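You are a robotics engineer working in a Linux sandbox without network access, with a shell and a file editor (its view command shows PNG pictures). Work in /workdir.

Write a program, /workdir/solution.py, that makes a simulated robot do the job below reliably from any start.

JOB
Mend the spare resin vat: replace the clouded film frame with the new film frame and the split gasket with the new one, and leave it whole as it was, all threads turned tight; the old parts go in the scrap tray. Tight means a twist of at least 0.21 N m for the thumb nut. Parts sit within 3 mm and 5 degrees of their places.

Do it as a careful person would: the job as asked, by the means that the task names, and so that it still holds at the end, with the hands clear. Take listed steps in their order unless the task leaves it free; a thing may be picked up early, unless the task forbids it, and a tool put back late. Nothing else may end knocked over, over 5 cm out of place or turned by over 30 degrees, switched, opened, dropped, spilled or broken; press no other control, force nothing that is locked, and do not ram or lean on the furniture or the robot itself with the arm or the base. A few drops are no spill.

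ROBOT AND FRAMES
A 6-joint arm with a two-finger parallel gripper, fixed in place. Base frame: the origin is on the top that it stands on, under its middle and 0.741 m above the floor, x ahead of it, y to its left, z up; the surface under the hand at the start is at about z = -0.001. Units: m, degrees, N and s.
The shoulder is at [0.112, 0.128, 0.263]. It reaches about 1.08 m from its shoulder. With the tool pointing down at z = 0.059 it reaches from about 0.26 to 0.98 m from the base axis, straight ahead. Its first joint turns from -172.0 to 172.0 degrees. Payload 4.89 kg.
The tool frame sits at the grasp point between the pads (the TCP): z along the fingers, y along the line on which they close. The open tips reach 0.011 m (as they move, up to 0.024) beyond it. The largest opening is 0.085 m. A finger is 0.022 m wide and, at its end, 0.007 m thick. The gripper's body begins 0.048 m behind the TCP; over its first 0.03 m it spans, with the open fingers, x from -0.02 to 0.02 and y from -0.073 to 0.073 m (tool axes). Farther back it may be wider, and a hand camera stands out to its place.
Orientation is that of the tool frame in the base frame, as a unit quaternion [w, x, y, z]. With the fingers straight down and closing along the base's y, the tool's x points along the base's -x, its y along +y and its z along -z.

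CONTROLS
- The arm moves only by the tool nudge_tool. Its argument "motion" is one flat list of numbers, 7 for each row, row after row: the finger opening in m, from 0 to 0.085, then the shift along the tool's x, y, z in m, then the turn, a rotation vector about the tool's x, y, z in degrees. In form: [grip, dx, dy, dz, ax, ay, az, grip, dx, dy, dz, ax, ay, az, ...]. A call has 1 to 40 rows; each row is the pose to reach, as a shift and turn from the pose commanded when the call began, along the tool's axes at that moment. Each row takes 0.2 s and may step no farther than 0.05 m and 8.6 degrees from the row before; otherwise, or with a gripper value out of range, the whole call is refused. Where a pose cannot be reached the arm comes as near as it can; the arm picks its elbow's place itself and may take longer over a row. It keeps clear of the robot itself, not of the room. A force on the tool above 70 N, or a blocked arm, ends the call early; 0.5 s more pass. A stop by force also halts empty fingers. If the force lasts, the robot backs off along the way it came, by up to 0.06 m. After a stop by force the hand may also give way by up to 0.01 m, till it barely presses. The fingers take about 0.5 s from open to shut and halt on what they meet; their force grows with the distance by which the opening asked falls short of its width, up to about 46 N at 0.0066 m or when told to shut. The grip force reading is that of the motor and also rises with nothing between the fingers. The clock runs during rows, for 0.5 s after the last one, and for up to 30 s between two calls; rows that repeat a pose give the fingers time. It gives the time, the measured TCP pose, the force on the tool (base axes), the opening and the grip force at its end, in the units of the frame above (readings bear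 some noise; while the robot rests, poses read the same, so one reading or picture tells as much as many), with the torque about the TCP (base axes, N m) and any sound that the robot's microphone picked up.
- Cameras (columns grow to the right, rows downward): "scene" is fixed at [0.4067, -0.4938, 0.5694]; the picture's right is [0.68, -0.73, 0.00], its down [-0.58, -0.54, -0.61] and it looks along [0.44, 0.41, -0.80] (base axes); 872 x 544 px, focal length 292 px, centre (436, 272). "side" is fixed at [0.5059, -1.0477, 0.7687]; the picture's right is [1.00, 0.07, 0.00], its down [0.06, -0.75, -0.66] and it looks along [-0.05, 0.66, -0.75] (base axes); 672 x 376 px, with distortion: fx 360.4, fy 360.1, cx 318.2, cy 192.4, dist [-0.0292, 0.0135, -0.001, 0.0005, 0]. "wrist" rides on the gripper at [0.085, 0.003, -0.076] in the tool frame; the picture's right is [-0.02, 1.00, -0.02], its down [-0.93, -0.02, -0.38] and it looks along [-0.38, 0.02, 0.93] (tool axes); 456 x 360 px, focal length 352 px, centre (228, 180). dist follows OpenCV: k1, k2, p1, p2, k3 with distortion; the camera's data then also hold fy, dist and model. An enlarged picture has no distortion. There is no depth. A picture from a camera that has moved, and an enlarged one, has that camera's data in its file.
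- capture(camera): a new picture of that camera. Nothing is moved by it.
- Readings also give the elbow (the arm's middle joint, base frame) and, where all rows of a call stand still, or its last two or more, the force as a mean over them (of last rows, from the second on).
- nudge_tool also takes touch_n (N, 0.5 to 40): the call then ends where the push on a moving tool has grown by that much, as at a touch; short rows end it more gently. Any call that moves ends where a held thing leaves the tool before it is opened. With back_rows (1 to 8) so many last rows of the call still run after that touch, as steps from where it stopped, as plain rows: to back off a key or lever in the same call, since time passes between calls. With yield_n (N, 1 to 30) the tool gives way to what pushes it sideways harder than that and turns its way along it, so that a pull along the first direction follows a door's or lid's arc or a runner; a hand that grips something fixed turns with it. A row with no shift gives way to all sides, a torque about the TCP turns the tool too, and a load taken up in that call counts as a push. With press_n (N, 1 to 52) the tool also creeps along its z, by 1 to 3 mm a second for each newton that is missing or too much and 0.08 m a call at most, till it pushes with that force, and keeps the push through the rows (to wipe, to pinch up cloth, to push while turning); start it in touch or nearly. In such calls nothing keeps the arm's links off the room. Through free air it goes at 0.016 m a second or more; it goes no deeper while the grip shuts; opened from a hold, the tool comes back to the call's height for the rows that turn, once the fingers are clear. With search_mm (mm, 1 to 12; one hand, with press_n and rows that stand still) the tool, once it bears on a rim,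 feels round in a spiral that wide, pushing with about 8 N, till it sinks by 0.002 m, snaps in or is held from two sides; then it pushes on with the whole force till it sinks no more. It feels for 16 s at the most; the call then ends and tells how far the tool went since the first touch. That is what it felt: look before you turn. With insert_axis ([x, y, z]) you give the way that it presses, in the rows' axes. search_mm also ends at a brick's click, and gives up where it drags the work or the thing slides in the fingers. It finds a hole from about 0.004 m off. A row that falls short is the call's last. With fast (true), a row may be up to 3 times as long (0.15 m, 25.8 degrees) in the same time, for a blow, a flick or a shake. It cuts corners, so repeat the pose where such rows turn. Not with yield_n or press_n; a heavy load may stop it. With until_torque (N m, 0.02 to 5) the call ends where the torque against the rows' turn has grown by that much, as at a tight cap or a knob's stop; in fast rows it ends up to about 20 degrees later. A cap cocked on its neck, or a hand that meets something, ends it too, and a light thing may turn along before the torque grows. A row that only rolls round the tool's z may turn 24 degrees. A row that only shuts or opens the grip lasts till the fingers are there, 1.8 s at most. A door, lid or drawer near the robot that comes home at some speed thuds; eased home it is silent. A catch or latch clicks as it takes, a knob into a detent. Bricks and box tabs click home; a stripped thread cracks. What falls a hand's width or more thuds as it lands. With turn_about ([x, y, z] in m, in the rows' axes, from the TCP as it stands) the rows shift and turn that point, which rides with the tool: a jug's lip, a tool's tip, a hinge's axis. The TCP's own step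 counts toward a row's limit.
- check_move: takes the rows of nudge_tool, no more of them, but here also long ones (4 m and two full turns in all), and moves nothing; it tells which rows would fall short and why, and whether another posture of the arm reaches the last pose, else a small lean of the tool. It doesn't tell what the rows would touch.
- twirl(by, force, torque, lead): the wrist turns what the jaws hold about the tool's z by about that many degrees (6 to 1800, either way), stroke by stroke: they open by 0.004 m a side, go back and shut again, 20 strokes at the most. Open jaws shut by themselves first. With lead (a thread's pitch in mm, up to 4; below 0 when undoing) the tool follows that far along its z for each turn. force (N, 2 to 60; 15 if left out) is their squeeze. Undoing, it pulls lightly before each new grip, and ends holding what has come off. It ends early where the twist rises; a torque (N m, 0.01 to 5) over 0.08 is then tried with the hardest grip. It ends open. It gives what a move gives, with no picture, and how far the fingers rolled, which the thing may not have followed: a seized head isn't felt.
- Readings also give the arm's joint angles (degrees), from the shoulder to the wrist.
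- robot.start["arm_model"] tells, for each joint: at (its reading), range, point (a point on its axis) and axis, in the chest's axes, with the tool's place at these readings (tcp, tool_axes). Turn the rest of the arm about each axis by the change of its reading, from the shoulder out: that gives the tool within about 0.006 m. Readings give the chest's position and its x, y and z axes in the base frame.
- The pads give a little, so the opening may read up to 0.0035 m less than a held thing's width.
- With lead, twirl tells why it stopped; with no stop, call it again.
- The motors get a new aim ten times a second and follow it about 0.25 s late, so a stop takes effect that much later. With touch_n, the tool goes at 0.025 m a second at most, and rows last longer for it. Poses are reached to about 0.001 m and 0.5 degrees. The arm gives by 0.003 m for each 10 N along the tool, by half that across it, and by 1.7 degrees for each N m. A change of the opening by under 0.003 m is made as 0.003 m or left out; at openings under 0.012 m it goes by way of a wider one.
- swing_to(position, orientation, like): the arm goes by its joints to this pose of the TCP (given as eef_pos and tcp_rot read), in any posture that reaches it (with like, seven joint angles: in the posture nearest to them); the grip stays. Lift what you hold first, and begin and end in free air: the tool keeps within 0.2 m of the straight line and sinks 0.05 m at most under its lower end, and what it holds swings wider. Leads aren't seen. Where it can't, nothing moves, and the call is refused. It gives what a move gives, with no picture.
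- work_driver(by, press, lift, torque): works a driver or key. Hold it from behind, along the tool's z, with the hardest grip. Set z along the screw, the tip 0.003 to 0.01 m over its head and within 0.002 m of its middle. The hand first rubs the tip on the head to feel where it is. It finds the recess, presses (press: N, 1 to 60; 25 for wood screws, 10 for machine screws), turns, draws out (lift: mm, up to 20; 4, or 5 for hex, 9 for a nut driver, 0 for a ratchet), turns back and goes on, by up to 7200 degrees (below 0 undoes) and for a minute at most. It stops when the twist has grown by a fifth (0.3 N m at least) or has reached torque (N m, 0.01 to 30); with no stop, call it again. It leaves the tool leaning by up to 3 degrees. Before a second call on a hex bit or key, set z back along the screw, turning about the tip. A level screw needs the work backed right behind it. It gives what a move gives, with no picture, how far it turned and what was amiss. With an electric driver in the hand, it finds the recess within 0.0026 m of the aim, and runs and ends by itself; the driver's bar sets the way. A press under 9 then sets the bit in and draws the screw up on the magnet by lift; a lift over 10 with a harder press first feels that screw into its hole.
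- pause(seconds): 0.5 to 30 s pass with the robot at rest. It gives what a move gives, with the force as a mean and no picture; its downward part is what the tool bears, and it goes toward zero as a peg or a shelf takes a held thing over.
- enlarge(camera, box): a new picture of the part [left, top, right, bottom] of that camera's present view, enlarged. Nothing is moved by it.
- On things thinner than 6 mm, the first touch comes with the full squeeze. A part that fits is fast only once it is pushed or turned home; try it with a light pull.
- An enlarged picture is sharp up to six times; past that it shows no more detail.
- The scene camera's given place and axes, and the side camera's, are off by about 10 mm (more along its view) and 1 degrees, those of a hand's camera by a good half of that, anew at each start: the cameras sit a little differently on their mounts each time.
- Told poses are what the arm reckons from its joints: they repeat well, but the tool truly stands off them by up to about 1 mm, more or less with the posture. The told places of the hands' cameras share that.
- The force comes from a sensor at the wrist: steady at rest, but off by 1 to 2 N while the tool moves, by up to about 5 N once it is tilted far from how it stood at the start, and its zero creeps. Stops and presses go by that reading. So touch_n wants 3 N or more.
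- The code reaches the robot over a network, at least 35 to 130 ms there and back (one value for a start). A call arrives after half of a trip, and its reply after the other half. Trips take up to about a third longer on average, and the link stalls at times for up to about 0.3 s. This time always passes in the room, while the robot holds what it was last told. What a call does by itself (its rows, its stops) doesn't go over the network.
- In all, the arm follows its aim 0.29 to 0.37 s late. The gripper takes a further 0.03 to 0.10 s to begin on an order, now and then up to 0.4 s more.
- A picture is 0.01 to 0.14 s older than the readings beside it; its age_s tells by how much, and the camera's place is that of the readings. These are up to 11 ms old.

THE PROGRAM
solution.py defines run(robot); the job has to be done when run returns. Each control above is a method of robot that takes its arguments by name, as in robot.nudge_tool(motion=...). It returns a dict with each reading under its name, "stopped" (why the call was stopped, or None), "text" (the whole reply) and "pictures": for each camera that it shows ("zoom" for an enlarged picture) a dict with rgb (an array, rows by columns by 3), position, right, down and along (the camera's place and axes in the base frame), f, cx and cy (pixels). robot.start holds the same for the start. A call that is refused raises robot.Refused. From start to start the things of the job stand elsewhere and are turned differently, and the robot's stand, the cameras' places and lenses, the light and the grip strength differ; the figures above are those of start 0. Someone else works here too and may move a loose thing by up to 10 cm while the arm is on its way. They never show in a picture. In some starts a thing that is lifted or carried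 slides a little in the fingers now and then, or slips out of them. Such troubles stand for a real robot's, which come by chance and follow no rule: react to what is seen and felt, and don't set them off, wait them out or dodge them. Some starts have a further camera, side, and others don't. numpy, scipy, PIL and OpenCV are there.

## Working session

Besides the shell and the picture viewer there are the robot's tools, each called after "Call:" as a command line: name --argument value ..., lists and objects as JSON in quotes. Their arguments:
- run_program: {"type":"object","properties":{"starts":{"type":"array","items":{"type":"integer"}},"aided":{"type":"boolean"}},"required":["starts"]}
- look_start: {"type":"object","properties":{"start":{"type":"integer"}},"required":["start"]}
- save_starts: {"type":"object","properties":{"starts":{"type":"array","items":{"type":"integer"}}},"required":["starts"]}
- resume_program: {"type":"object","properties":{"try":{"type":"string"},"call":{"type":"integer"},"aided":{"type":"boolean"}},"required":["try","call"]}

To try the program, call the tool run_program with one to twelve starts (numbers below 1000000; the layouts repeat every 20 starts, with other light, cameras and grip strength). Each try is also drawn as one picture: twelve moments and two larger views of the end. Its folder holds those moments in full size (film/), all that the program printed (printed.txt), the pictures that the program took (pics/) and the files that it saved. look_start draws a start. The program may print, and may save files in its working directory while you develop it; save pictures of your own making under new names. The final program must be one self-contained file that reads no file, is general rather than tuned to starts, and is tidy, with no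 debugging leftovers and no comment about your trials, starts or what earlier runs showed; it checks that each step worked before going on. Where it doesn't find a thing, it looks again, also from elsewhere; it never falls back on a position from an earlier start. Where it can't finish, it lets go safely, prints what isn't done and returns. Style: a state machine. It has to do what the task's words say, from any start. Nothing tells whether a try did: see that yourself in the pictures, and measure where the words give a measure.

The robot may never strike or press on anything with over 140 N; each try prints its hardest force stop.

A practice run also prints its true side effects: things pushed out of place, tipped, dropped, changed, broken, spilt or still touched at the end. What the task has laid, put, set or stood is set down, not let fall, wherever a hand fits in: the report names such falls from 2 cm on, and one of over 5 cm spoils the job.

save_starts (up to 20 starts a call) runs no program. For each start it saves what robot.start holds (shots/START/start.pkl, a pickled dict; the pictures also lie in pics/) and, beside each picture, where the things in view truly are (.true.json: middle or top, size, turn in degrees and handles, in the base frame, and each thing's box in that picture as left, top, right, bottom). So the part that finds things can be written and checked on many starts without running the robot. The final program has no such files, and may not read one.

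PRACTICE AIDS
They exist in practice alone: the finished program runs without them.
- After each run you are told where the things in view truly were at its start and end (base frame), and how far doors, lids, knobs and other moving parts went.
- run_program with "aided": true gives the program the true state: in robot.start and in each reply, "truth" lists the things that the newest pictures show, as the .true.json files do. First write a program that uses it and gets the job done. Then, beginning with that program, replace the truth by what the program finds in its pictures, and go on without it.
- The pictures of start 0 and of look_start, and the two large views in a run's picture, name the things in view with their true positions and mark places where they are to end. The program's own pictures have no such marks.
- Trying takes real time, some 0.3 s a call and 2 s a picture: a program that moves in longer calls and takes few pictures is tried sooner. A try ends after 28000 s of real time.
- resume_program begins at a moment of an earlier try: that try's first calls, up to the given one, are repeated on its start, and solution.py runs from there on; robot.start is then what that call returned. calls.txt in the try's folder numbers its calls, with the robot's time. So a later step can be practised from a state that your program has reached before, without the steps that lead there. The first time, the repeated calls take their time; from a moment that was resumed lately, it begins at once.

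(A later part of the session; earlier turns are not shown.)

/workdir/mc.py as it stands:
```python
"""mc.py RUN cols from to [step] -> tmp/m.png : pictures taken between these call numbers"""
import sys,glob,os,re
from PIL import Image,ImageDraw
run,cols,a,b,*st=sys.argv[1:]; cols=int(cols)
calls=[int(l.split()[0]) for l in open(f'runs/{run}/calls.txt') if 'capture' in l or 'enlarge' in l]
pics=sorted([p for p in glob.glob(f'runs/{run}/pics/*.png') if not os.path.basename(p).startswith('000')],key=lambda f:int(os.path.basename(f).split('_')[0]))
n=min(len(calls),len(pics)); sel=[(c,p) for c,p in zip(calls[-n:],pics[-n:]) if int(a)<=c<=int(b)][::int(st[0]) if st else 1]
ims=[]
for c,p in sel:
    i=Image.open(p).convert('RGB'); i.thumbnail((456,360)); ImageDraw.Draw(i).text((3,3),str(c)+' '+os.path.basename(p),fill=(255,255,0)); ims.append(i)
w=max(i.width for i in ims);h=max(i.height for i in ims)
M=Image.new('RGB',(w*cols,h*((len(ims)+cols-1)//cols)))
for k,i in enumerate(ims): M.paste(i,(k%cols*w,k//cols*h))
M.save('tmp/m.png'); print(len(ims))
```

Call:
run_program --starts '[334,342,343,345,346,348,349,350,351,352,353,354]'

```text
start 334: the program ran to its end; ended at 1112 s after 702 calls; force stops 0; side effects: none; picture: runs/070_start334/film.png
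truly, at the start (base frame, m): vat carrier middle [0.63, 0.144, 0.027], turned 168.0 degrees; new film frame middle [0.918, 0.033, 0.008], turned 170.0 degrees; new gasket middle [0.891, -0.115, 0.008], turned 170.0 degrees; vat body middle [0.63, 0.144, 0.029], turned 168.0 degrees; dust cover middle [0.63, 0.144, 0.053], turned 168.0 degrees; thumb nut middle [0.716, 0.126, 0.054], turned 168.0 degrees; thumb nut middle [0.544, 0.161, 0.055], turned 3.0 degrees; clouded film frame middle [0.63, 0.144, 0.018], turned 168.0 degrees; split gasket middle [0.63, 0.144, 0.021], turned 168.0 degrees; scrap tray top [0.311, 0.107, 0.002], turned 168.0 degrees; leaflet middle [0.606, -0.259, 0.139], turned 168.0 degrees
truly, at the end (base frame, m): vat carrier middle [0.628, 0.142, 0.027], turned 168.0 degrees; new film frame middle [0.629, 0.141, 0.018], turned 168.0 degrees; new gasket middle [0.628, 0.141, 0.021], turned 167.0 degrees; vat body middle [0.628, 0.141, 0.029], turned 167.0 degrees; dust cover middle [0.628, 0.141, 0.053], turned 167.0 degrees; thumb nut middle [0.714, 0.123, 0.054], turned 151.0 degrees; thumb nut middle [0.542, 0.16, 0.054], turned -30.0 degrees; clouded film frame middle [0.323, 0.165, 0.012], turned 168.0 degrees; split gasket middle [0.298, 0.046, 0.012], turned 168.0 degrees; scrap tray top [0.311, 0.107, 0.002], turned 168.0 degrees; scrap tray middle [0.311, 0.107, 0.013], turned 168.0 degrees
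The vat is mended.

start 342: the program ran to its end; ended at 1268 s after 953 calls; force stops 0; side effects: none; picture: runs/070_start342/film.png
truly, at the start (base frame, m): vat carrier middle [0.287, 0.6, 0.025], turned -99.0 degrees; new film frame middle [0.339, 0.765, 0.004], turned -111.0 degrees; new gasket middle [0.479, 0.71, 0.004], turned -111.0 degrees; vat body middle [0.287, 0.6, 0.027], turned -99.0 degrees; dust cover middle [0.287, 0.599, 0.051], turned -99.0 degrees; thumb nut middle [0.301, 0.686, 0.054], turned -99.0 degrees; thumb nut middle [0.273, 0.512, 0.052], turned 57.0 degrees; clouded film frame middle [0.287, 0.6, 0.016], turned -99.0 degrees; split gasket middle [0.287, 0.6, 0.019], turned -99.0 degrees; scrap tray top [0.051, 0.353, -0.002], turned -139.0 degrees; scrap tray middle [0.051, 0.353, 0.01], turned -139.0 degrees
truly, at the end (base frame, m): vat carrier middle [0.285, 0.599, 0.024], turned -98.0 degrees; new film frame middle [0.285, 0.599, 0.015], turned -98.0 degrees; new gasket middle [0.284, 0.599, 0.017], turned -98.0 degrees; vat body middle [0.285, 0.6, 0.026], turned -98.0 degrees; dust cover middle [0.286, 0.599, 0.049], turned -98.0 degrees; thumb nut middle [0.297, 0.686, 0.051], turned 174.0 degrees; thumb nut middle [0.273, 0.511, 0.051], turned -133.0 degrees; clouded film frame middle [0.092, 0.306, 0.008], turned -138.0 degrees; split gasket middle [0.012, 0.399, 0.008], turned 42.0 degrees; scrap tray top [0.051, 0.352, -0.002], turned -139.0 degrees; scrap tray middle [0.051, 0.352, 0.01], turned -139.0 degrees
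The vat is mended.
['810:stopped in row 3: the held thing left the tool; th']

start 343: the program ran to its end; ended at 1234 s after 790 calls; force stops 0; side effects: none; picture: runs/070_start343/film.png
truly, at the start (base frame, m): vat carrier middle [0.518, 0.029, 0.03], turned 10.0 degrees; new film frame middle [0.372, 0.051, 0.009], turned 3.0 degrees; new gasket middle [0.363, 0.201, 0.009], turned 3.0 degrees; vat body middle [0.518, 0.029, 0.032], turned 10.0 degrees; dust cover middle [0.518, 0.029, 0.056], turned 10.0 degrees; thumb nut middle [0.428, 0.013, 0.06], turned 167.0 degrees; thumb nut middle [0.608, 0.044, 0.059], turned -29.0 degrees; clouded film frame middle [0.518, 0.029, 0.02], turned 10.0 degrees; split gasket middle [0.518, 0.029, 0.023], turned 10.0 degrees; scrap tray top [0.879, 0.179, 0.002], turned 4.0 degrees; leaflet middle [0.431, 0.396, 0.138], turned -2.0 degrees; scrap tray middle [0.879, 0.179, 0.012], turned 4.0 degrees
truly, at the end (base frame, m): vat carrier middle [0.519, 0.027, 0.029], turned 10.0 degrees; new film frame middle [0.519, 0.027, 0.019], turned 10.0 degrees; new gasket middle [0.518, 0.028, 0.022], turned 10.0 degrees; vat body middle [0.518, 0.028, 0.031], turned 10.0 degrees; dust cover middle [0.519, 0.028, 0.055], turned 10.0 degrees; thumb nut middle [0.429, 0.012, 0.057], turned 97.0 degrees; thumb nut middle [0.609, 0.043, 0.057], turned -103.0 degrees; clouded film frame middle [0.875, 0.243, 0.012], turned 4.0 degrees; split gasket middle [0.885, 0.117, 0.012], turned 5.0 degrees; scrap tray top [0.88, 0.179, 0.002], turned 4.0 degrees; scrap tray middle [0.88, 0.179, 0.012], turned 4.0 degrees
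The vat is mended.

start 345: the program ran to its end; ended at 1106 s after 760 calls; force stops 0; side effects: none; picture: runs/070_start345/film.png
truly, at the start (base frame, m): vat carrier middle [0.501, -0.125, 0.024], turned -9.0 degrees; new film frame middle [0.344, -0.032, 0.004], turned -7.0 degrees; new gasket middle [0.363, 0.117, 0.004], turned -7.0 degrees; vat body middle [0.501, -0.125, 0.026], turned -9.0 degrees; dust cover middle [0.502, -0.125, 0.049], turned -9.0 degrees; thumb nut middle [0.416, -0.111, 0.053], turned -43.0 degrees; thumb nut middle [0.587, -0.138, 0.05], turned -9.0 degrees; clouded film frame middle [0.501, -0.125, 0.015], turned -9.0 degrees; split gasket middle [0.501, -0.125, 0.018], turned -9.0 degrees; scrap tray top [0.863, -0.032, -0.003], turned 4.0 degrees; leaflet middle [0.655, 0.295, 0.131], turned -7.0 degrees
truly, at the end (base frame, m): vat carrier middle [0.5, -0.123, 0.023], turned -10.0 degrees; new film frame middle [0.5, -0.123, 0.014], turned -10.0 degrees; new gasket middle [0.499, -0.122, 0.017], turned -10.0 degrees; vat body middle [0.499, -0.122, 0.025], turned -10.0 degrees; dust cover middle [0.498, -0.122, 0.048], turned -10.0 degrees; thumb nut middle [0.414, -0.108, 0.05], turned -40.0 degrees; thumb nut middle [0.585, -0.138, 0.05], turned -7.0 degrees; clouded film frame middle [0.859, 0.028, 0.008], turned 4.0 degrees; split gasket middle [0.868, -0.091, 0.008], turned 4.0 degrees; scrap tray top [0.863, -0.032, -0.003], turned 4.0 degrees; scrap tray middle [0.863, -0.032, 0.009], turned 4.0 degrees
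The vat is mended.

start 346: the program ran to its end; ended at 1109 s after 734 calls; force stops 0; side effects: none; picture: runs/070_start346/film.png
truly, at the start (base frame, m): vat carrier middle [0.633, 0.363, 0.023], turned -137.0 degrees; new film frame middle [0.853, 0.51, 0.003], turned -170.0 degrees; new gasket middle [0.878, 0.362, 0.003], turned -170.0 degrees; vat body middle [0.633, 0.363, 0.025], turned -137.0 degrees; dust cover middle [0.633, 0.363, 0.048], turned -137.0 degrees; thumb nut middle [0.698, 0.424, 0.05], turned -137.0 degrees; thumb nut middle [0.569, 0.301, 0.05], turned -5.0 degrees; clouded film frame middle [0.633, 0.363, 0.013], turned -137.0 degrees; split gasket middle [0.633, 0.363, 0.016], turned -137.0 degrees; scrap tray top [0.252, 0.314, -0.004], turned 177.0 degrees; scrap tray middle [0.252, 0.314, 0.007], turned 177.0 degrees
truly, at the end (base frame, m): vat carrier middle [0.633, 0.361, 0.023], turned -138.0 degrees; new film frame middle [0.633, 0.362, 0.013], turned -138.0 degrees; new gasket middle [0.634, 0.361, 0.016], turned -138.0 degrees; vat body middle [0.633, 0.361, 0.025], turned -137.0 degrees; dust cover middle [0.633, 0.361, 0.048], turned -138.0 degrees; thumb nut middle [0.699, 0.421, 0.05], turned -20.0 degrees; thumb nut middle [0.567, 0.301, 0.05], turned 131.0 degrees; clouded film frame middle [0.256, 0.374, 0.007], turned -3.0 degrees; split gasket middle [0.25, 0.252, 0.007], turned -3.0 degrees; scrap tray top [0.252, 0.314, -0.004], turned 177.0 degrees; scrap tray middle [0.252, 0.314, 0.007], turned 177.0 degrees
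The vat is mended.

start 348: the program ran to its end; ended at 1219 s after 826 calls; force stops 0; side effects: none; picture: runs/070_start348/film.png
truly, at the start (base frame, m): vat carrier middle [0.283, -0.506, 0.022], turned -48.0 degrees; new film frame middle [0.216, -0.326, 0.001], turned -44.0 degrees; new gasket middle [0.32, -0.218, 0.001], turned -44.0 degrees; vat body middle [0.283, -0.506, 0.024], turned -48.0 degrees; dust cover middle [0.283, -0.507, 0.047], turned -48.0 degrees; thumb nut middle [0.224, -0.443, 0.05], turned 112.0 degrees; thumb nut middle [0.342, -0.571, 0.048], turned -48.0 degrees; clouded film frame middle [0.283, -0.506, 0.013], turned -48.0 degrees; split gasket middle [0.283, -0.506, 0.016], turned -48.0 degrees; scrap tray top [0.574, -0.627, -0.005], turned -32.0 degrees
truly, at the end (base frame, m): vat carrier middle [0.281, -0.504, 0.02], turned -48.0 degrees; new film frame middle [0.281, -0.504, 0.011], turned -48.0 degrees; new gasket middle [0.282, -0.505, 0.014], turned -48.0 degrees; vat body middle [0.282, -0.504, 0.022], turned -48.0 degrees; dust cover middle [0.282, -0.504, 0.045], turned -47.0 degrees; thumb nut middle [0.223, -0.44, 0.047], turned 20.0 degrees; thumb nut middle [0.34, -0.568, 0.047], turned -160.0 degrees; clouded film frame middle [0.606, -0.575, 0.005], turned -32.0 degrees; split gasket middle [0.543, -0.676, 0.005], turned -32.0 degrees; scrap tray top [0.574, -0.627, -0.005], turned -32.0 degrees; scrap tray middle [0.574, -0.627, 0.005], turned -32.0 degrees
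The vat is mended.
['87:stopped in row 7: the held thing left the tool; th', '463:the fingers did not get the new frame']

start 349: the program ran to its end; ended at 678 s after 502 calls; force stops 0; side effects: none; picture: runs/070_start349/film.png
truly, at the start (base frame, m): vat carrier middle [0.768, 0.007, 0.023], turned 154.0 degrees; new film frame middle [0.884, -0.065, 0.003], turned 162.0 degrees; new gasket middle [0.856, -0.204, 0.003], turned 172.0 degrees; vat body middle [0.768, 0.007, 0.025], turned 154.0 degrees; dust cover middle [0.767, 0.007, 0.048], turned 154.0 degrees; thumb nut middle [0.845, -0.031, 0.05], turned -60.0 degrees; thumb nut middle [0.689, 0.045, 0.05], turned 75.0 degrees; clouded film frame middle [0.768, 0.007, 0.014], turned 154.0 degrees; split gasket middle [0.768, 0.007, 0.017], turned 154.0 degrees; scrap tray top [0.397, -0.065, -0.004], turned -98.0 degrees; leaflet middle [0.489, -0.38, 0.128], turned -164.0 degrees; scrap tray middle [0.397, -0.065, 0.007], turned -98.0 degrees
truly, at the end (base frame, m): vat carrier middle [0.678, -0.046, 0.022], turned 94.0 degrees; new film frame middle [0.884, -0.065, 0.003], turned 162.0 degrees; new gasket middle [0.856, -0.204, 0.003], turned 172.0 degrees; vat body middle [0.891, 0.068, 0.008], turned 159.0 degrees; dust cover middle [0.531, 0.093, 0.005], turned 174.0 degrees; thumb nut middle [0.58, -0.207, 0.001], turned -150.0 degrees; thumb nut middle [0.584, -0.152, 0.001], turned -89.0 degrees; clouded film frame middle [0.678, -0.046, 0.013], turned 94.0 degrees; split gasket middle [0.698, -0.046, 0.049], turned 94.0 degrees; scrap tray top [0.397, -0.065, -0.004], turned -98.0 degrees; scrap tray middle [0.397, -0.065, 0.007], turned -98.0 degrees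; leaflet middle [0.489, -0.38, 0.128], turned -164.0 degrees
Stopped: the fingers met something on their way to the split gasket. Not done: scrap the split gasket, scrap the clouded frame, fit the new frame, fit the new gasket, fit the body, tighten the first nut, tighten the second nut, put the vat back, fit the cover, check the work.
['373:stopped in row 19: the held thing left the tool; t', '430:the fingers met something on their way to the spli', '453:the fingers met something on their way to the spli', '476:the fingers met something on their way to the spli', '500:the fingers met something on their way to the spli']

start 350: the program ran to its end; ended at 1124 s after 726 calls; force stops 0; side effects: none; picture: runs/070_start350/film.png
truly, at the start (base frame, m): vat carrier middle [0.589, 0.155, 0.028], turned 39.0 degrees; new film frame middle [0.348, 0.106, 0.008], turned 25.0 degrees; new gasket middle [0.285, 0.242, 0.008], turned 25.0 degrees; vat body middle [0.589, 0.155, 0.03], turned 39.0 degrees; dust cover middle [0.589, 0.155, 0.054], turned 39.0 degrees; thumb nut middle [0.52, 0.099, 0.056], turned 39.0 degrees; thumb nut middle [0.659, 0.211, 0.056], turned -10.0 degrees; clouded film frame middle [0.589, 0.155, 0.019], turned 39.0 degrees; split gasket middle [0.589, 0.155, 0.022], turned 39.0 degrees; scrap tray top [0.841, 0.317, 0.002], turned 11.0 degrees
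truly, at the end (base frame, m): vat carrier middle [0.586, 0.156, 0.028], turned 39.0 degrees; new film frame middle [0.586, 0.155, 0.019], turned 39.0 degrees; new gasket middle [0.585, 0.156, 0.022], turned 39.0 degrees; vat body middle [0.585, 0.156, 0.03], turned 39.0 degrees; dust cover middle [0.585, 0.156, 0.054], turned 39.0 degrees; thumb nut middle [0.516, 0.1, 0.056], turned -15.0 degrees; thumb nut middle [0.655, 0.212, 0.056], turned -136.0 degrees; clouded film frame middle [0.829, 0.379, 0.012], turned 11.0 degrees; split gasket middle [0.854, 0.257, 0.012], turned -168.0 degrees; scrap tray top [0.842, 0.317, 0.002], turned 11.0 degrees; scrap tray middle [0.842, 0.317, 0.012], turned 11.0 degrees
The vat is mended.

start 351: the program ran to its end; ended at 1334 s after 869 calls; force stops 0; side effects: none; picture: runs/070_start351/film.png
truly, at the start (base frame, m): vat carrier middle [0.323, 0.08, 0.039], turned -28.0 degrees; new film frame middle [0.312, 0.129, 0.01], turned 10.0 degrees; new gasket middle [0.287, 0.277, 0.01], turned 9.0 degrees; vat body middle [0.324, 0.08, 0.043], turned -27.0 degrees; dust cover middle [0.325, 0.081, 0.067], turned -28.0 degrees; thumb nut middle [0.242, 0.125, 0.066], turned 35.0 degrees; thumb nut middle [0.404, 0.039, 0.072], turned -28.0 degrees; clouded film frame middle [0.324, 0.079, 0.031], turned -27.0 degrees; split gasket middle [0.324, 0.079, 0.034], turned -27.0 degrees; scrap tray top [0.817, 0.278, 0.003], turned -5.0 degrees
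truly, at the end (base frame, m): vat carrier middle [0.324, 0.077, 0.03], turned -28.0 degrees; new film frame middle [0.325, 0.077, 0.021], turned -28.0 degrees; new gasket middle [0.325, 0.077, 0.024], turned -28.0 degrees; vat body middle [0.324, 0.077, 0.032], turned -28.0 degrees; dust cover middle [0.324, 0.078, 0.057], turned -27.0 degrees; thumb nut middle [0.243, 0.12, 0.059], turned -2.0 degrees; thumb nut middle [0.406, 0.035, 0.059], turned -97.0 degrees; clouded film frame middle [0.812, 0.215, 0.014], turned -5.0 degrees; split gasket middle [0.823, 0.342, 0.014], turned -5.0 degrees; scrap tray top [0.817, 0.278, 0.003], turned -5.0 degrees; scrap tray middle [0.817, 0.278, 0.014], turned -5.0 degrees
The vat is mended.

start 352: the program ran to its end; ended at 1483 s after 1064 calls; force stops 0; side effects: none; picture: runs/070_start352/film.png
truly, at the start (base frame, m): vat carrier middle [0.182, 0.399, 0.035], turned 60.0 degrees; new film frame middle [0.128, 0.284, 0.015], turned 63.0 degrees; new gasket middle [-0.006, 0.352, 0.011], turned 60.0 degrees; vat body middle [0.181, 0.4, 0.038], turned 60.0 degrees; dust cover middle [0.179, 0.402, 0.061], turned 60.0 degrees; thumb nut middle [0.134, 0.322, 0.065], turned 24.0 degrees; thumb nut middle [0.226, 0.478, 0.064], turned -64.0 degrees; clouded film frame middle [0.182, 0.399, 0.026], turned 60.0 degrees; split gasket middle [0.182, 0.399, 0.029], turned 60.0 degrees; scrap tray top [0.448, 0.762, 0.004], turned 37.0 degrees
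truly, at the end (base frame, m): vat carrier middle [0.172, 0.412, 0.031], turned 60.0 degrees; new film frame middle [0.172, 0.413, 0.021], turned 60.0 degrees; new gasket middle [0.173, 0.413, 0.024], turned 60.0 degrees; vat body middle [0.173, 0.413, 0.033], turned 60.0 degrees; dust cover middle [0.172, 0.414, 0.057], turned 60.0 degrees; thumb nut middle [0.127, 0.334, 0.059], turned -26.0 degrees; thumb nut middle [0.218, 0.49, 0.059], turned 148.0 degrees; clouded film frame middle [0.488, 0.715, 0.015], turned 37.0 degrees; split gasket middle [0.411, 0.813, 0.015], turned 37.0 degrees; scrap tray top [0.449, 0.763, 0.004], turned 37.0 degrees; scrap tray middle [0.449, 0.763, 0.016], turned 37.0 degrees
The vat is mended.
['720:stopped in row 7: the held thing left the tool; th', '989:the dust cover does not go into its seat']

start 353: the program ran to its end; ended at 1291 s after 838 calls; force stops 0; side effects: none; picture: runs/070_start353/film.png
truly, at the start (base frame, m): vat carrier middle [0.16, -0.665, 0.029], turned 119.0 degrees; new film frame middle [0.239, -0.873, 0.009], turned 99.0 degrees; new gasket middle [0.091, -0.895, 0.009], turned 99.0 degrees; vat body middle [0.16, -0.665, 0.031], turned 119.0 degrees; dust cover middle [0.16, -0.665, 0.054], turned 119.0 degrees; thumb nut middle [0.204, -0.742, 0.057], turned 108.0 degrees; thumb nut middle [0.117, -0.587, 0.057], turned 155.0 degrees; clouded film frame middle [0.16, -0.665, 0.02], turned 119.0 degrees; split gasket middle [0.16, -0.665, 0.022], turned 119.0 degrees; scrap tray top [0.182, -0.282, 0.003], turned 99.0 degrees; scrap tray middle [0.182, -0.282, 0.014], turned 99.0 degrees; leaflet middle [-0.127, -0.573, 0.133], turned 98.0 degrees
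truly, at the end (base frame, m): vat carrier middle [0.161, -0.664, 0.029], turned 119.0 degrees; new film frame middle [0.161, -0.665, 0.02], turned 119.0 degrees; new gasket middle [0.161, -0.665, 0.022], turned 119.0 degrees; vat body middle [0.159, -0.664, 0.031], turned 119.0 degrees; dust cover middle [0.16, -0.664, 0.054], turned 119.0 degrees; thumb nut middle [0.204, -0.742, 0.056], turned -177.0 degrees; thumb nut middle [0.117, -0.587, 0.056], turned 105.0 degrees; clouded film frame middle [0.12, -0.292, 0.013], turned 99.0 degrees; split gasket middle [0.241, -0.273, 0.013], turned 99.0 degrees; scrap tray top [0.182, -0.282, 0.003], turned 99.0 degrees; scrap tray middle [0.182, -0.282, 0.013], turned 99.0 degrees
The vat is mended.
['501:the new gasket is not in its seat']

start 354: the program ran to its end; ended at 1064 s after 698 calls; force stops 0; side effects: none; picture: runs/070_start354/film.png
truly, at the start (base frame, m): vat carrier middle [0.63, 0.143, 0.027], turned 168.0 degrees; new film frame middle [0.918, 0.033, 0.008], turned 170.0 degrees; new gasket middle [0.891, -0.115, 0.008], turned 170.0 degrees; vat body middle [0.63, 0.143, 0.029], turned 168.0 degrees; dust cover middle [0.63, 0.143, 0.053], turned 168.0 degrees; thumb nut middle [0.716, 0.126, 0.054], turned 168.0 degrees; thumb nut middle [0.544, 0.161, 0.055], turned 3.0 degrees; clouded film frame middle [0.63, 0.143, 0.018], turned 168.0 degrees; split gasket middle [0.63, 0.143, 0.021], turned 168.0 degrees; scrap tray top [0.311, 0.107, 0.002], turned 168.0 degrees; scrap tray middle [0.311, 0.107, 0.013], turned 168.0 degrees
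truly, at the end (base frame, m): vat carrier middle [0.629, 0.144, 0.027], turned 168.0 degrees; new film frame middle [0.629, 0.145, 0.018], turned 168.0 degrees; new gasket middle [0.629, 0.145, 0.021], turned 168.0 degrees; vat body middle [0.628, 0.144, 0.029], turned 168.0 degrees; dust cover middle [0.629, 0.145, 0.053], turned 168.0 degrees; thumb nut middle [0.715, 0.126, 0.054], turned 154.0 degrees; thumb nut middle [0.543, 0.162, 0.054], turned -64.0 degrees; clouded film frame middle [0.321, 0.164, 0.012], turned 168.0 degrees; split gasket middle [0.297, 0.046, 0.012], turned 168.0 degrees; scrap tray top [0.309, 0.106, 0.002], turned 168.0 degrees; scrap tray middle [0.309, 0.106, 0.013], turned 168.0 degrees
The vat is mended.
```

```bash
cd /workdir && cat lg; ./lg 070_start349 366 432 | grep -v "\. n [0-9]* *\[" | cut -c1-190 | head -70; python3 mc.py 070_start349 4 374 430
```

```text
#!/bin/bash
# lg run from to [grep]
awk -v a=$2 -v b=$3 '{ if (match($0,/^\[[0-9]+/)) n=substr($0,2,RLENGTH-1)+0; if (n>=a && n<=b) print }' runs/$1/log.txt | grep -E "${4:-.}" | sed 's/stopped in row \([0-9]*\): the force on the tool changed.*/TOUCH r\1/; s/  */ /g' | cut -c1-${W:-210}
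[367 506s] . p 0 {'seconds': 0.5} [0.7351, -0.0801, 0.0634] j6 67.1 F [-0.57, 0.38, 0.33] T [-0.06, -0.11, 0.01] w 0.0148 
[368 508s] . n 8 {'touch_n': 6} [0.7349, -0.08, 0.034] j6 67.1 F [0.4, 0.2, -1.0] T [-0.02, 0.04, 0.02] w 0.0148 
[371 511s] . n 3 {'touch_n': 7} [0.7348, -0.0799, 0.043] j6 67.1 F [0.1, 0.4, -1.2] T [-0.05, -0.05, -0.05] w 0.0048 
[372 527s] . p 0 {'seconds': 15} [0.7348, -0.0799, 0.0429] j6 67.1 F [0.2, 0.49, -1.2] T [-0.08, -0.05, -0.03] w 0.0048 
[373 531s] . n 20 {'touch_n': 7} [0.736, -0.0801, 0.1173] j6 67.2 F [0.3, 0.3, -1.4] T [-0.05, 0.02, 0.0] w 0.0 stopped in row 19: the held thing left the tool; the commanded pose is 
[373 531s] SETBACK scrap stopped in row 19: the held thing left the tool; the commanded pose is now the measured one
[373 531s] RECOVER
[381 540s] spot brown [(0.62, '(677.8,-50.8,3.4 y96.0 t0.0)')]
[381 540s] fit brown 2 (677.2,-46.4,3.4 y94.5 t0.0) scale [0.9742 0.9742] sup 0.44
[381 540s] fit brown 2 (677.2,-46.4,3.4 y94.5 t0.0) scale [0.9742 0.9742] sup 0.44
[387 546s] spot brown [(0.52, '(677.8,-54.8,-9.3 y92.0 t0.0)'), (0.39, '(677.8,109.2,-9.3 y88.0 t0.0)')]
[387 546s] spot brown [(0.56, '(673.8,-50.8,6.7 y96.0 t0.0)'), (0.36, '(681.8,109.2,6.7 y88.0 t0.0)')]
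[387 546s] spot brown [(0.54, '(669.8,-54.8,23.7 y96.0 t0.0)'), (0.34, '(685.8,109.2,23.7 y88.0 t0.0)')]
[387 546s] spot brown [(0.47, '(665.8,-50.8,40.7 y96.0 t0.0)'), (0.3, '(733.8,25.2,40.7 y20.0 t0.0)')]
[387 546s] fit brown 2 (677.1,-46.2,2.0 y94.5 t0.4) scale [0.9742 0.9742] sup 0.59
[387 546s] fit brown 2 (677.1,-46.2,1.9 y94.5 t0.3) scale [0.9742 0.9742] sup 0.59
[387 546s] fit brown 2 (677.1,-46.2,2.0 y94.5 t0.4) scale [0.9742 0.9742] sup 0.59
[387 546s] fit brown 2 (677.1,-46.2,1.8 y94.5 t0.3) scale [0.9742 0.9742] sup 0.59
[387 546s] fit brown 2 (663.6,-51.7,44.3 y96.8 t13.0) scale [0.9742 0.9742] sup 0.38
[393 554s] spot brown [(0.59, '(681.1,-54.2,-9.3 y96.0 t0.0)')]
[393 554s] spot brown [(0.62, '(677.1,-50.2,6.7 y96.0 t0.0)')]
[393 554s] spot brown [(0.55, '(673.1,-46.2,23.7 y96.0 t0.0)')]
[393 554s] spot brown [(0.43, '(669.1,-46.2,40.7 y92.0 t0.0)')]
[393 554s] fit brown 2 (677.0,-46.2,3.1 y94.5 t0.2) scale [0.9742 0.9742] sup 0.43
[393 554s] fit brown 2 (677.0,-46.2,3.1 y94.5 t0.2) scale [0.9742 0.9742] sup 0.43
[393 554s] fit brown 2 (682.3,-56.5,-11.1 y96.4 t9.6) scale [0.9742 0.9742] sup 0.26
[393 554s] fit brown 2 (675.5,-41.8,10.5 y93.6 t6.1) scale [0.9742 0.9742] sup 0.33
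[393 554s] fit brown 2 (672.2,-47.7,35.1 y94.5 t9.6) scale [0.9742 0.9742] sup 0.24
[403 567s] spot brown [(0.6, '(677.8,-54.8,-9.3 y96.0 t0.0)'), (0.51, '(893.8,65.2,-9.3 y164.0 t0.0)')]
[403 567s] spot brown [(0.6, '(673.8,-50.8,6.7 y96.0 t0.0)'), (0.49, '(889.8,65.2,6.7 y164.0 t0.0)')]
[403 567s] spot brown [(0.55, '(673.8,-50.8,23.7 y96.0 t0.0)'), (0.41, '(881.8,61.2,23.7 y160.0 t0.0)')]
[403 567s] spot brown [(0.46, '(673.8,-50.8,40.7 y96.0 t0.0)'), (0.35, '(509.8,221.2,40.7 y92.0 t0.0)')]
[403 567s] fit brown 3 (676.7,-46.2,1.4 y94.5 t1.0) scale [0.9742 0.9742] sup 0.57
[403 567s] fit brown 3 (676.7,-46.2,1.5 y94.5 t1.0) scale [0.9742 0.9742] sup 0.57
[403 567s] fit brown 3 (676.7,-46.2,1.5 y94.5 t0.9) scale [0.9742 0.9742] sup 0.57
[403 567s] fit brown 3 (676.7,-46.2,1.5 y94.5 t1.0) scale [0.9742 0.9742] sup 0.57
[403 567s] fit brown 3 (892.4,70.0,-0.9 y160.1 t11.0) scale [0.9742 0.9742] sup 0.38
[409 575s] spot brown [(0.59, '(680.7,-54.2,-9.3 y96.0 t0.0)')]
[409 575s] spot brown [(0.62, '(676.7,-50.2,6.7 y96.0 t0.0)')]
[409 575s] spot brown [(0.55, '(672.7,-46.2,23.7 y96.0 t0.0)')]
[409 575s] spot brown [(0.43, '(668.7,-46.2,40.7 y92.0 t0.0)')]
[409 575s] fit brown 2 (677.0,-46.5,3.0 y94.6 t0.2) scale [0.9742 0.9742] sup 0.45
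[409 575s] fit brown 2 (677.0,-46.5,3.0 y94.6 t0.2) scale [0.9742 0.9742] sup 0.45
[409 575s] fit brown 2 (682.1,-56.3,-10.5 y96.3 t9.8) scale [0.9742 0.9742] sup 0.25
[409 575s] fit brown 2 (675.5,-42.5,10.8 y93.6 t5.9) scale [0.9742 0.9742] sup 0.34
[409 575s] fit brown 2 (672.0,-47.6,35.2 y94.2 t8.6) scale [0.9742 0.9742] sup 0.23
[409 575s] found split gasket (677.0,-46.5,3.4 y94.6 t0.0) 
[409 575s] STATE scrap the split gasket
[416 584s] spot green [(0.95, '(395.8,-65.3,-9.3 y84.0 t0.0)')]
[416 584s] fit green 2 (394.9,-65.4,-9.3 y82.3 t0.0) scale [0.9612 0.988 ] sup 0.95
[416 584s] tray (394.9,-65.4,-9.3 y82.3 t0.0) None
[422 591s] spot brown [(0.62, '(677.0,-50.5,3.4 y96.0 t0.0)')]
[422 591s] fit brown 2 (677.3,-46.3,3.4 y94.6 t0.0) scale [0.9742 0.9742] sup 0.46
[422 591s] fit brown 2 (677.3,-46.3,3.4 y94.6 t0.0) scale [0.9742 0.9742] sup 0.46
[422 591s] found split gasket (677.3,-46.3,3.4 y94.6 t0.0) 
[424 591s] plan split gasket grip (38.0,54.6,30.3 y0.0 t0.0) goal (335.5,-57.4,-6.3 y-97.7 t0.0) strain [0.0, 0.0]
[428 595s] . p 0 {'seconds': 0.5} [0.6221, -0.0122, 0.0744] j6 69.7 F [-2.96, 4.12, 26.5] T [0.17, -0.58, 0.08] w 0.0148 
[429 596s] . n 8 {'touch_n': 6} [0.6225, -0.0123, 0.0741] j6 69.6 F [-1.3, 1.1, 2.4] T [-0.07, -0.16, 0.02] w 0.0144 TOUCH r2
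[430 597s] . n 11 {'touch_n': 6} [0.6229, -0.0121, 0.0736] j6 69.6 F [-1.2, 0.6, 2.5] T [-0.04, -0.2, 0.03] w 0.0144 TOUCH r3
[430 597s] SETBACK scrap the fingers met something on their way to the split gasket
[430 597s] RECOVER
[432 599s] STATE scrap the split gasket
15
```

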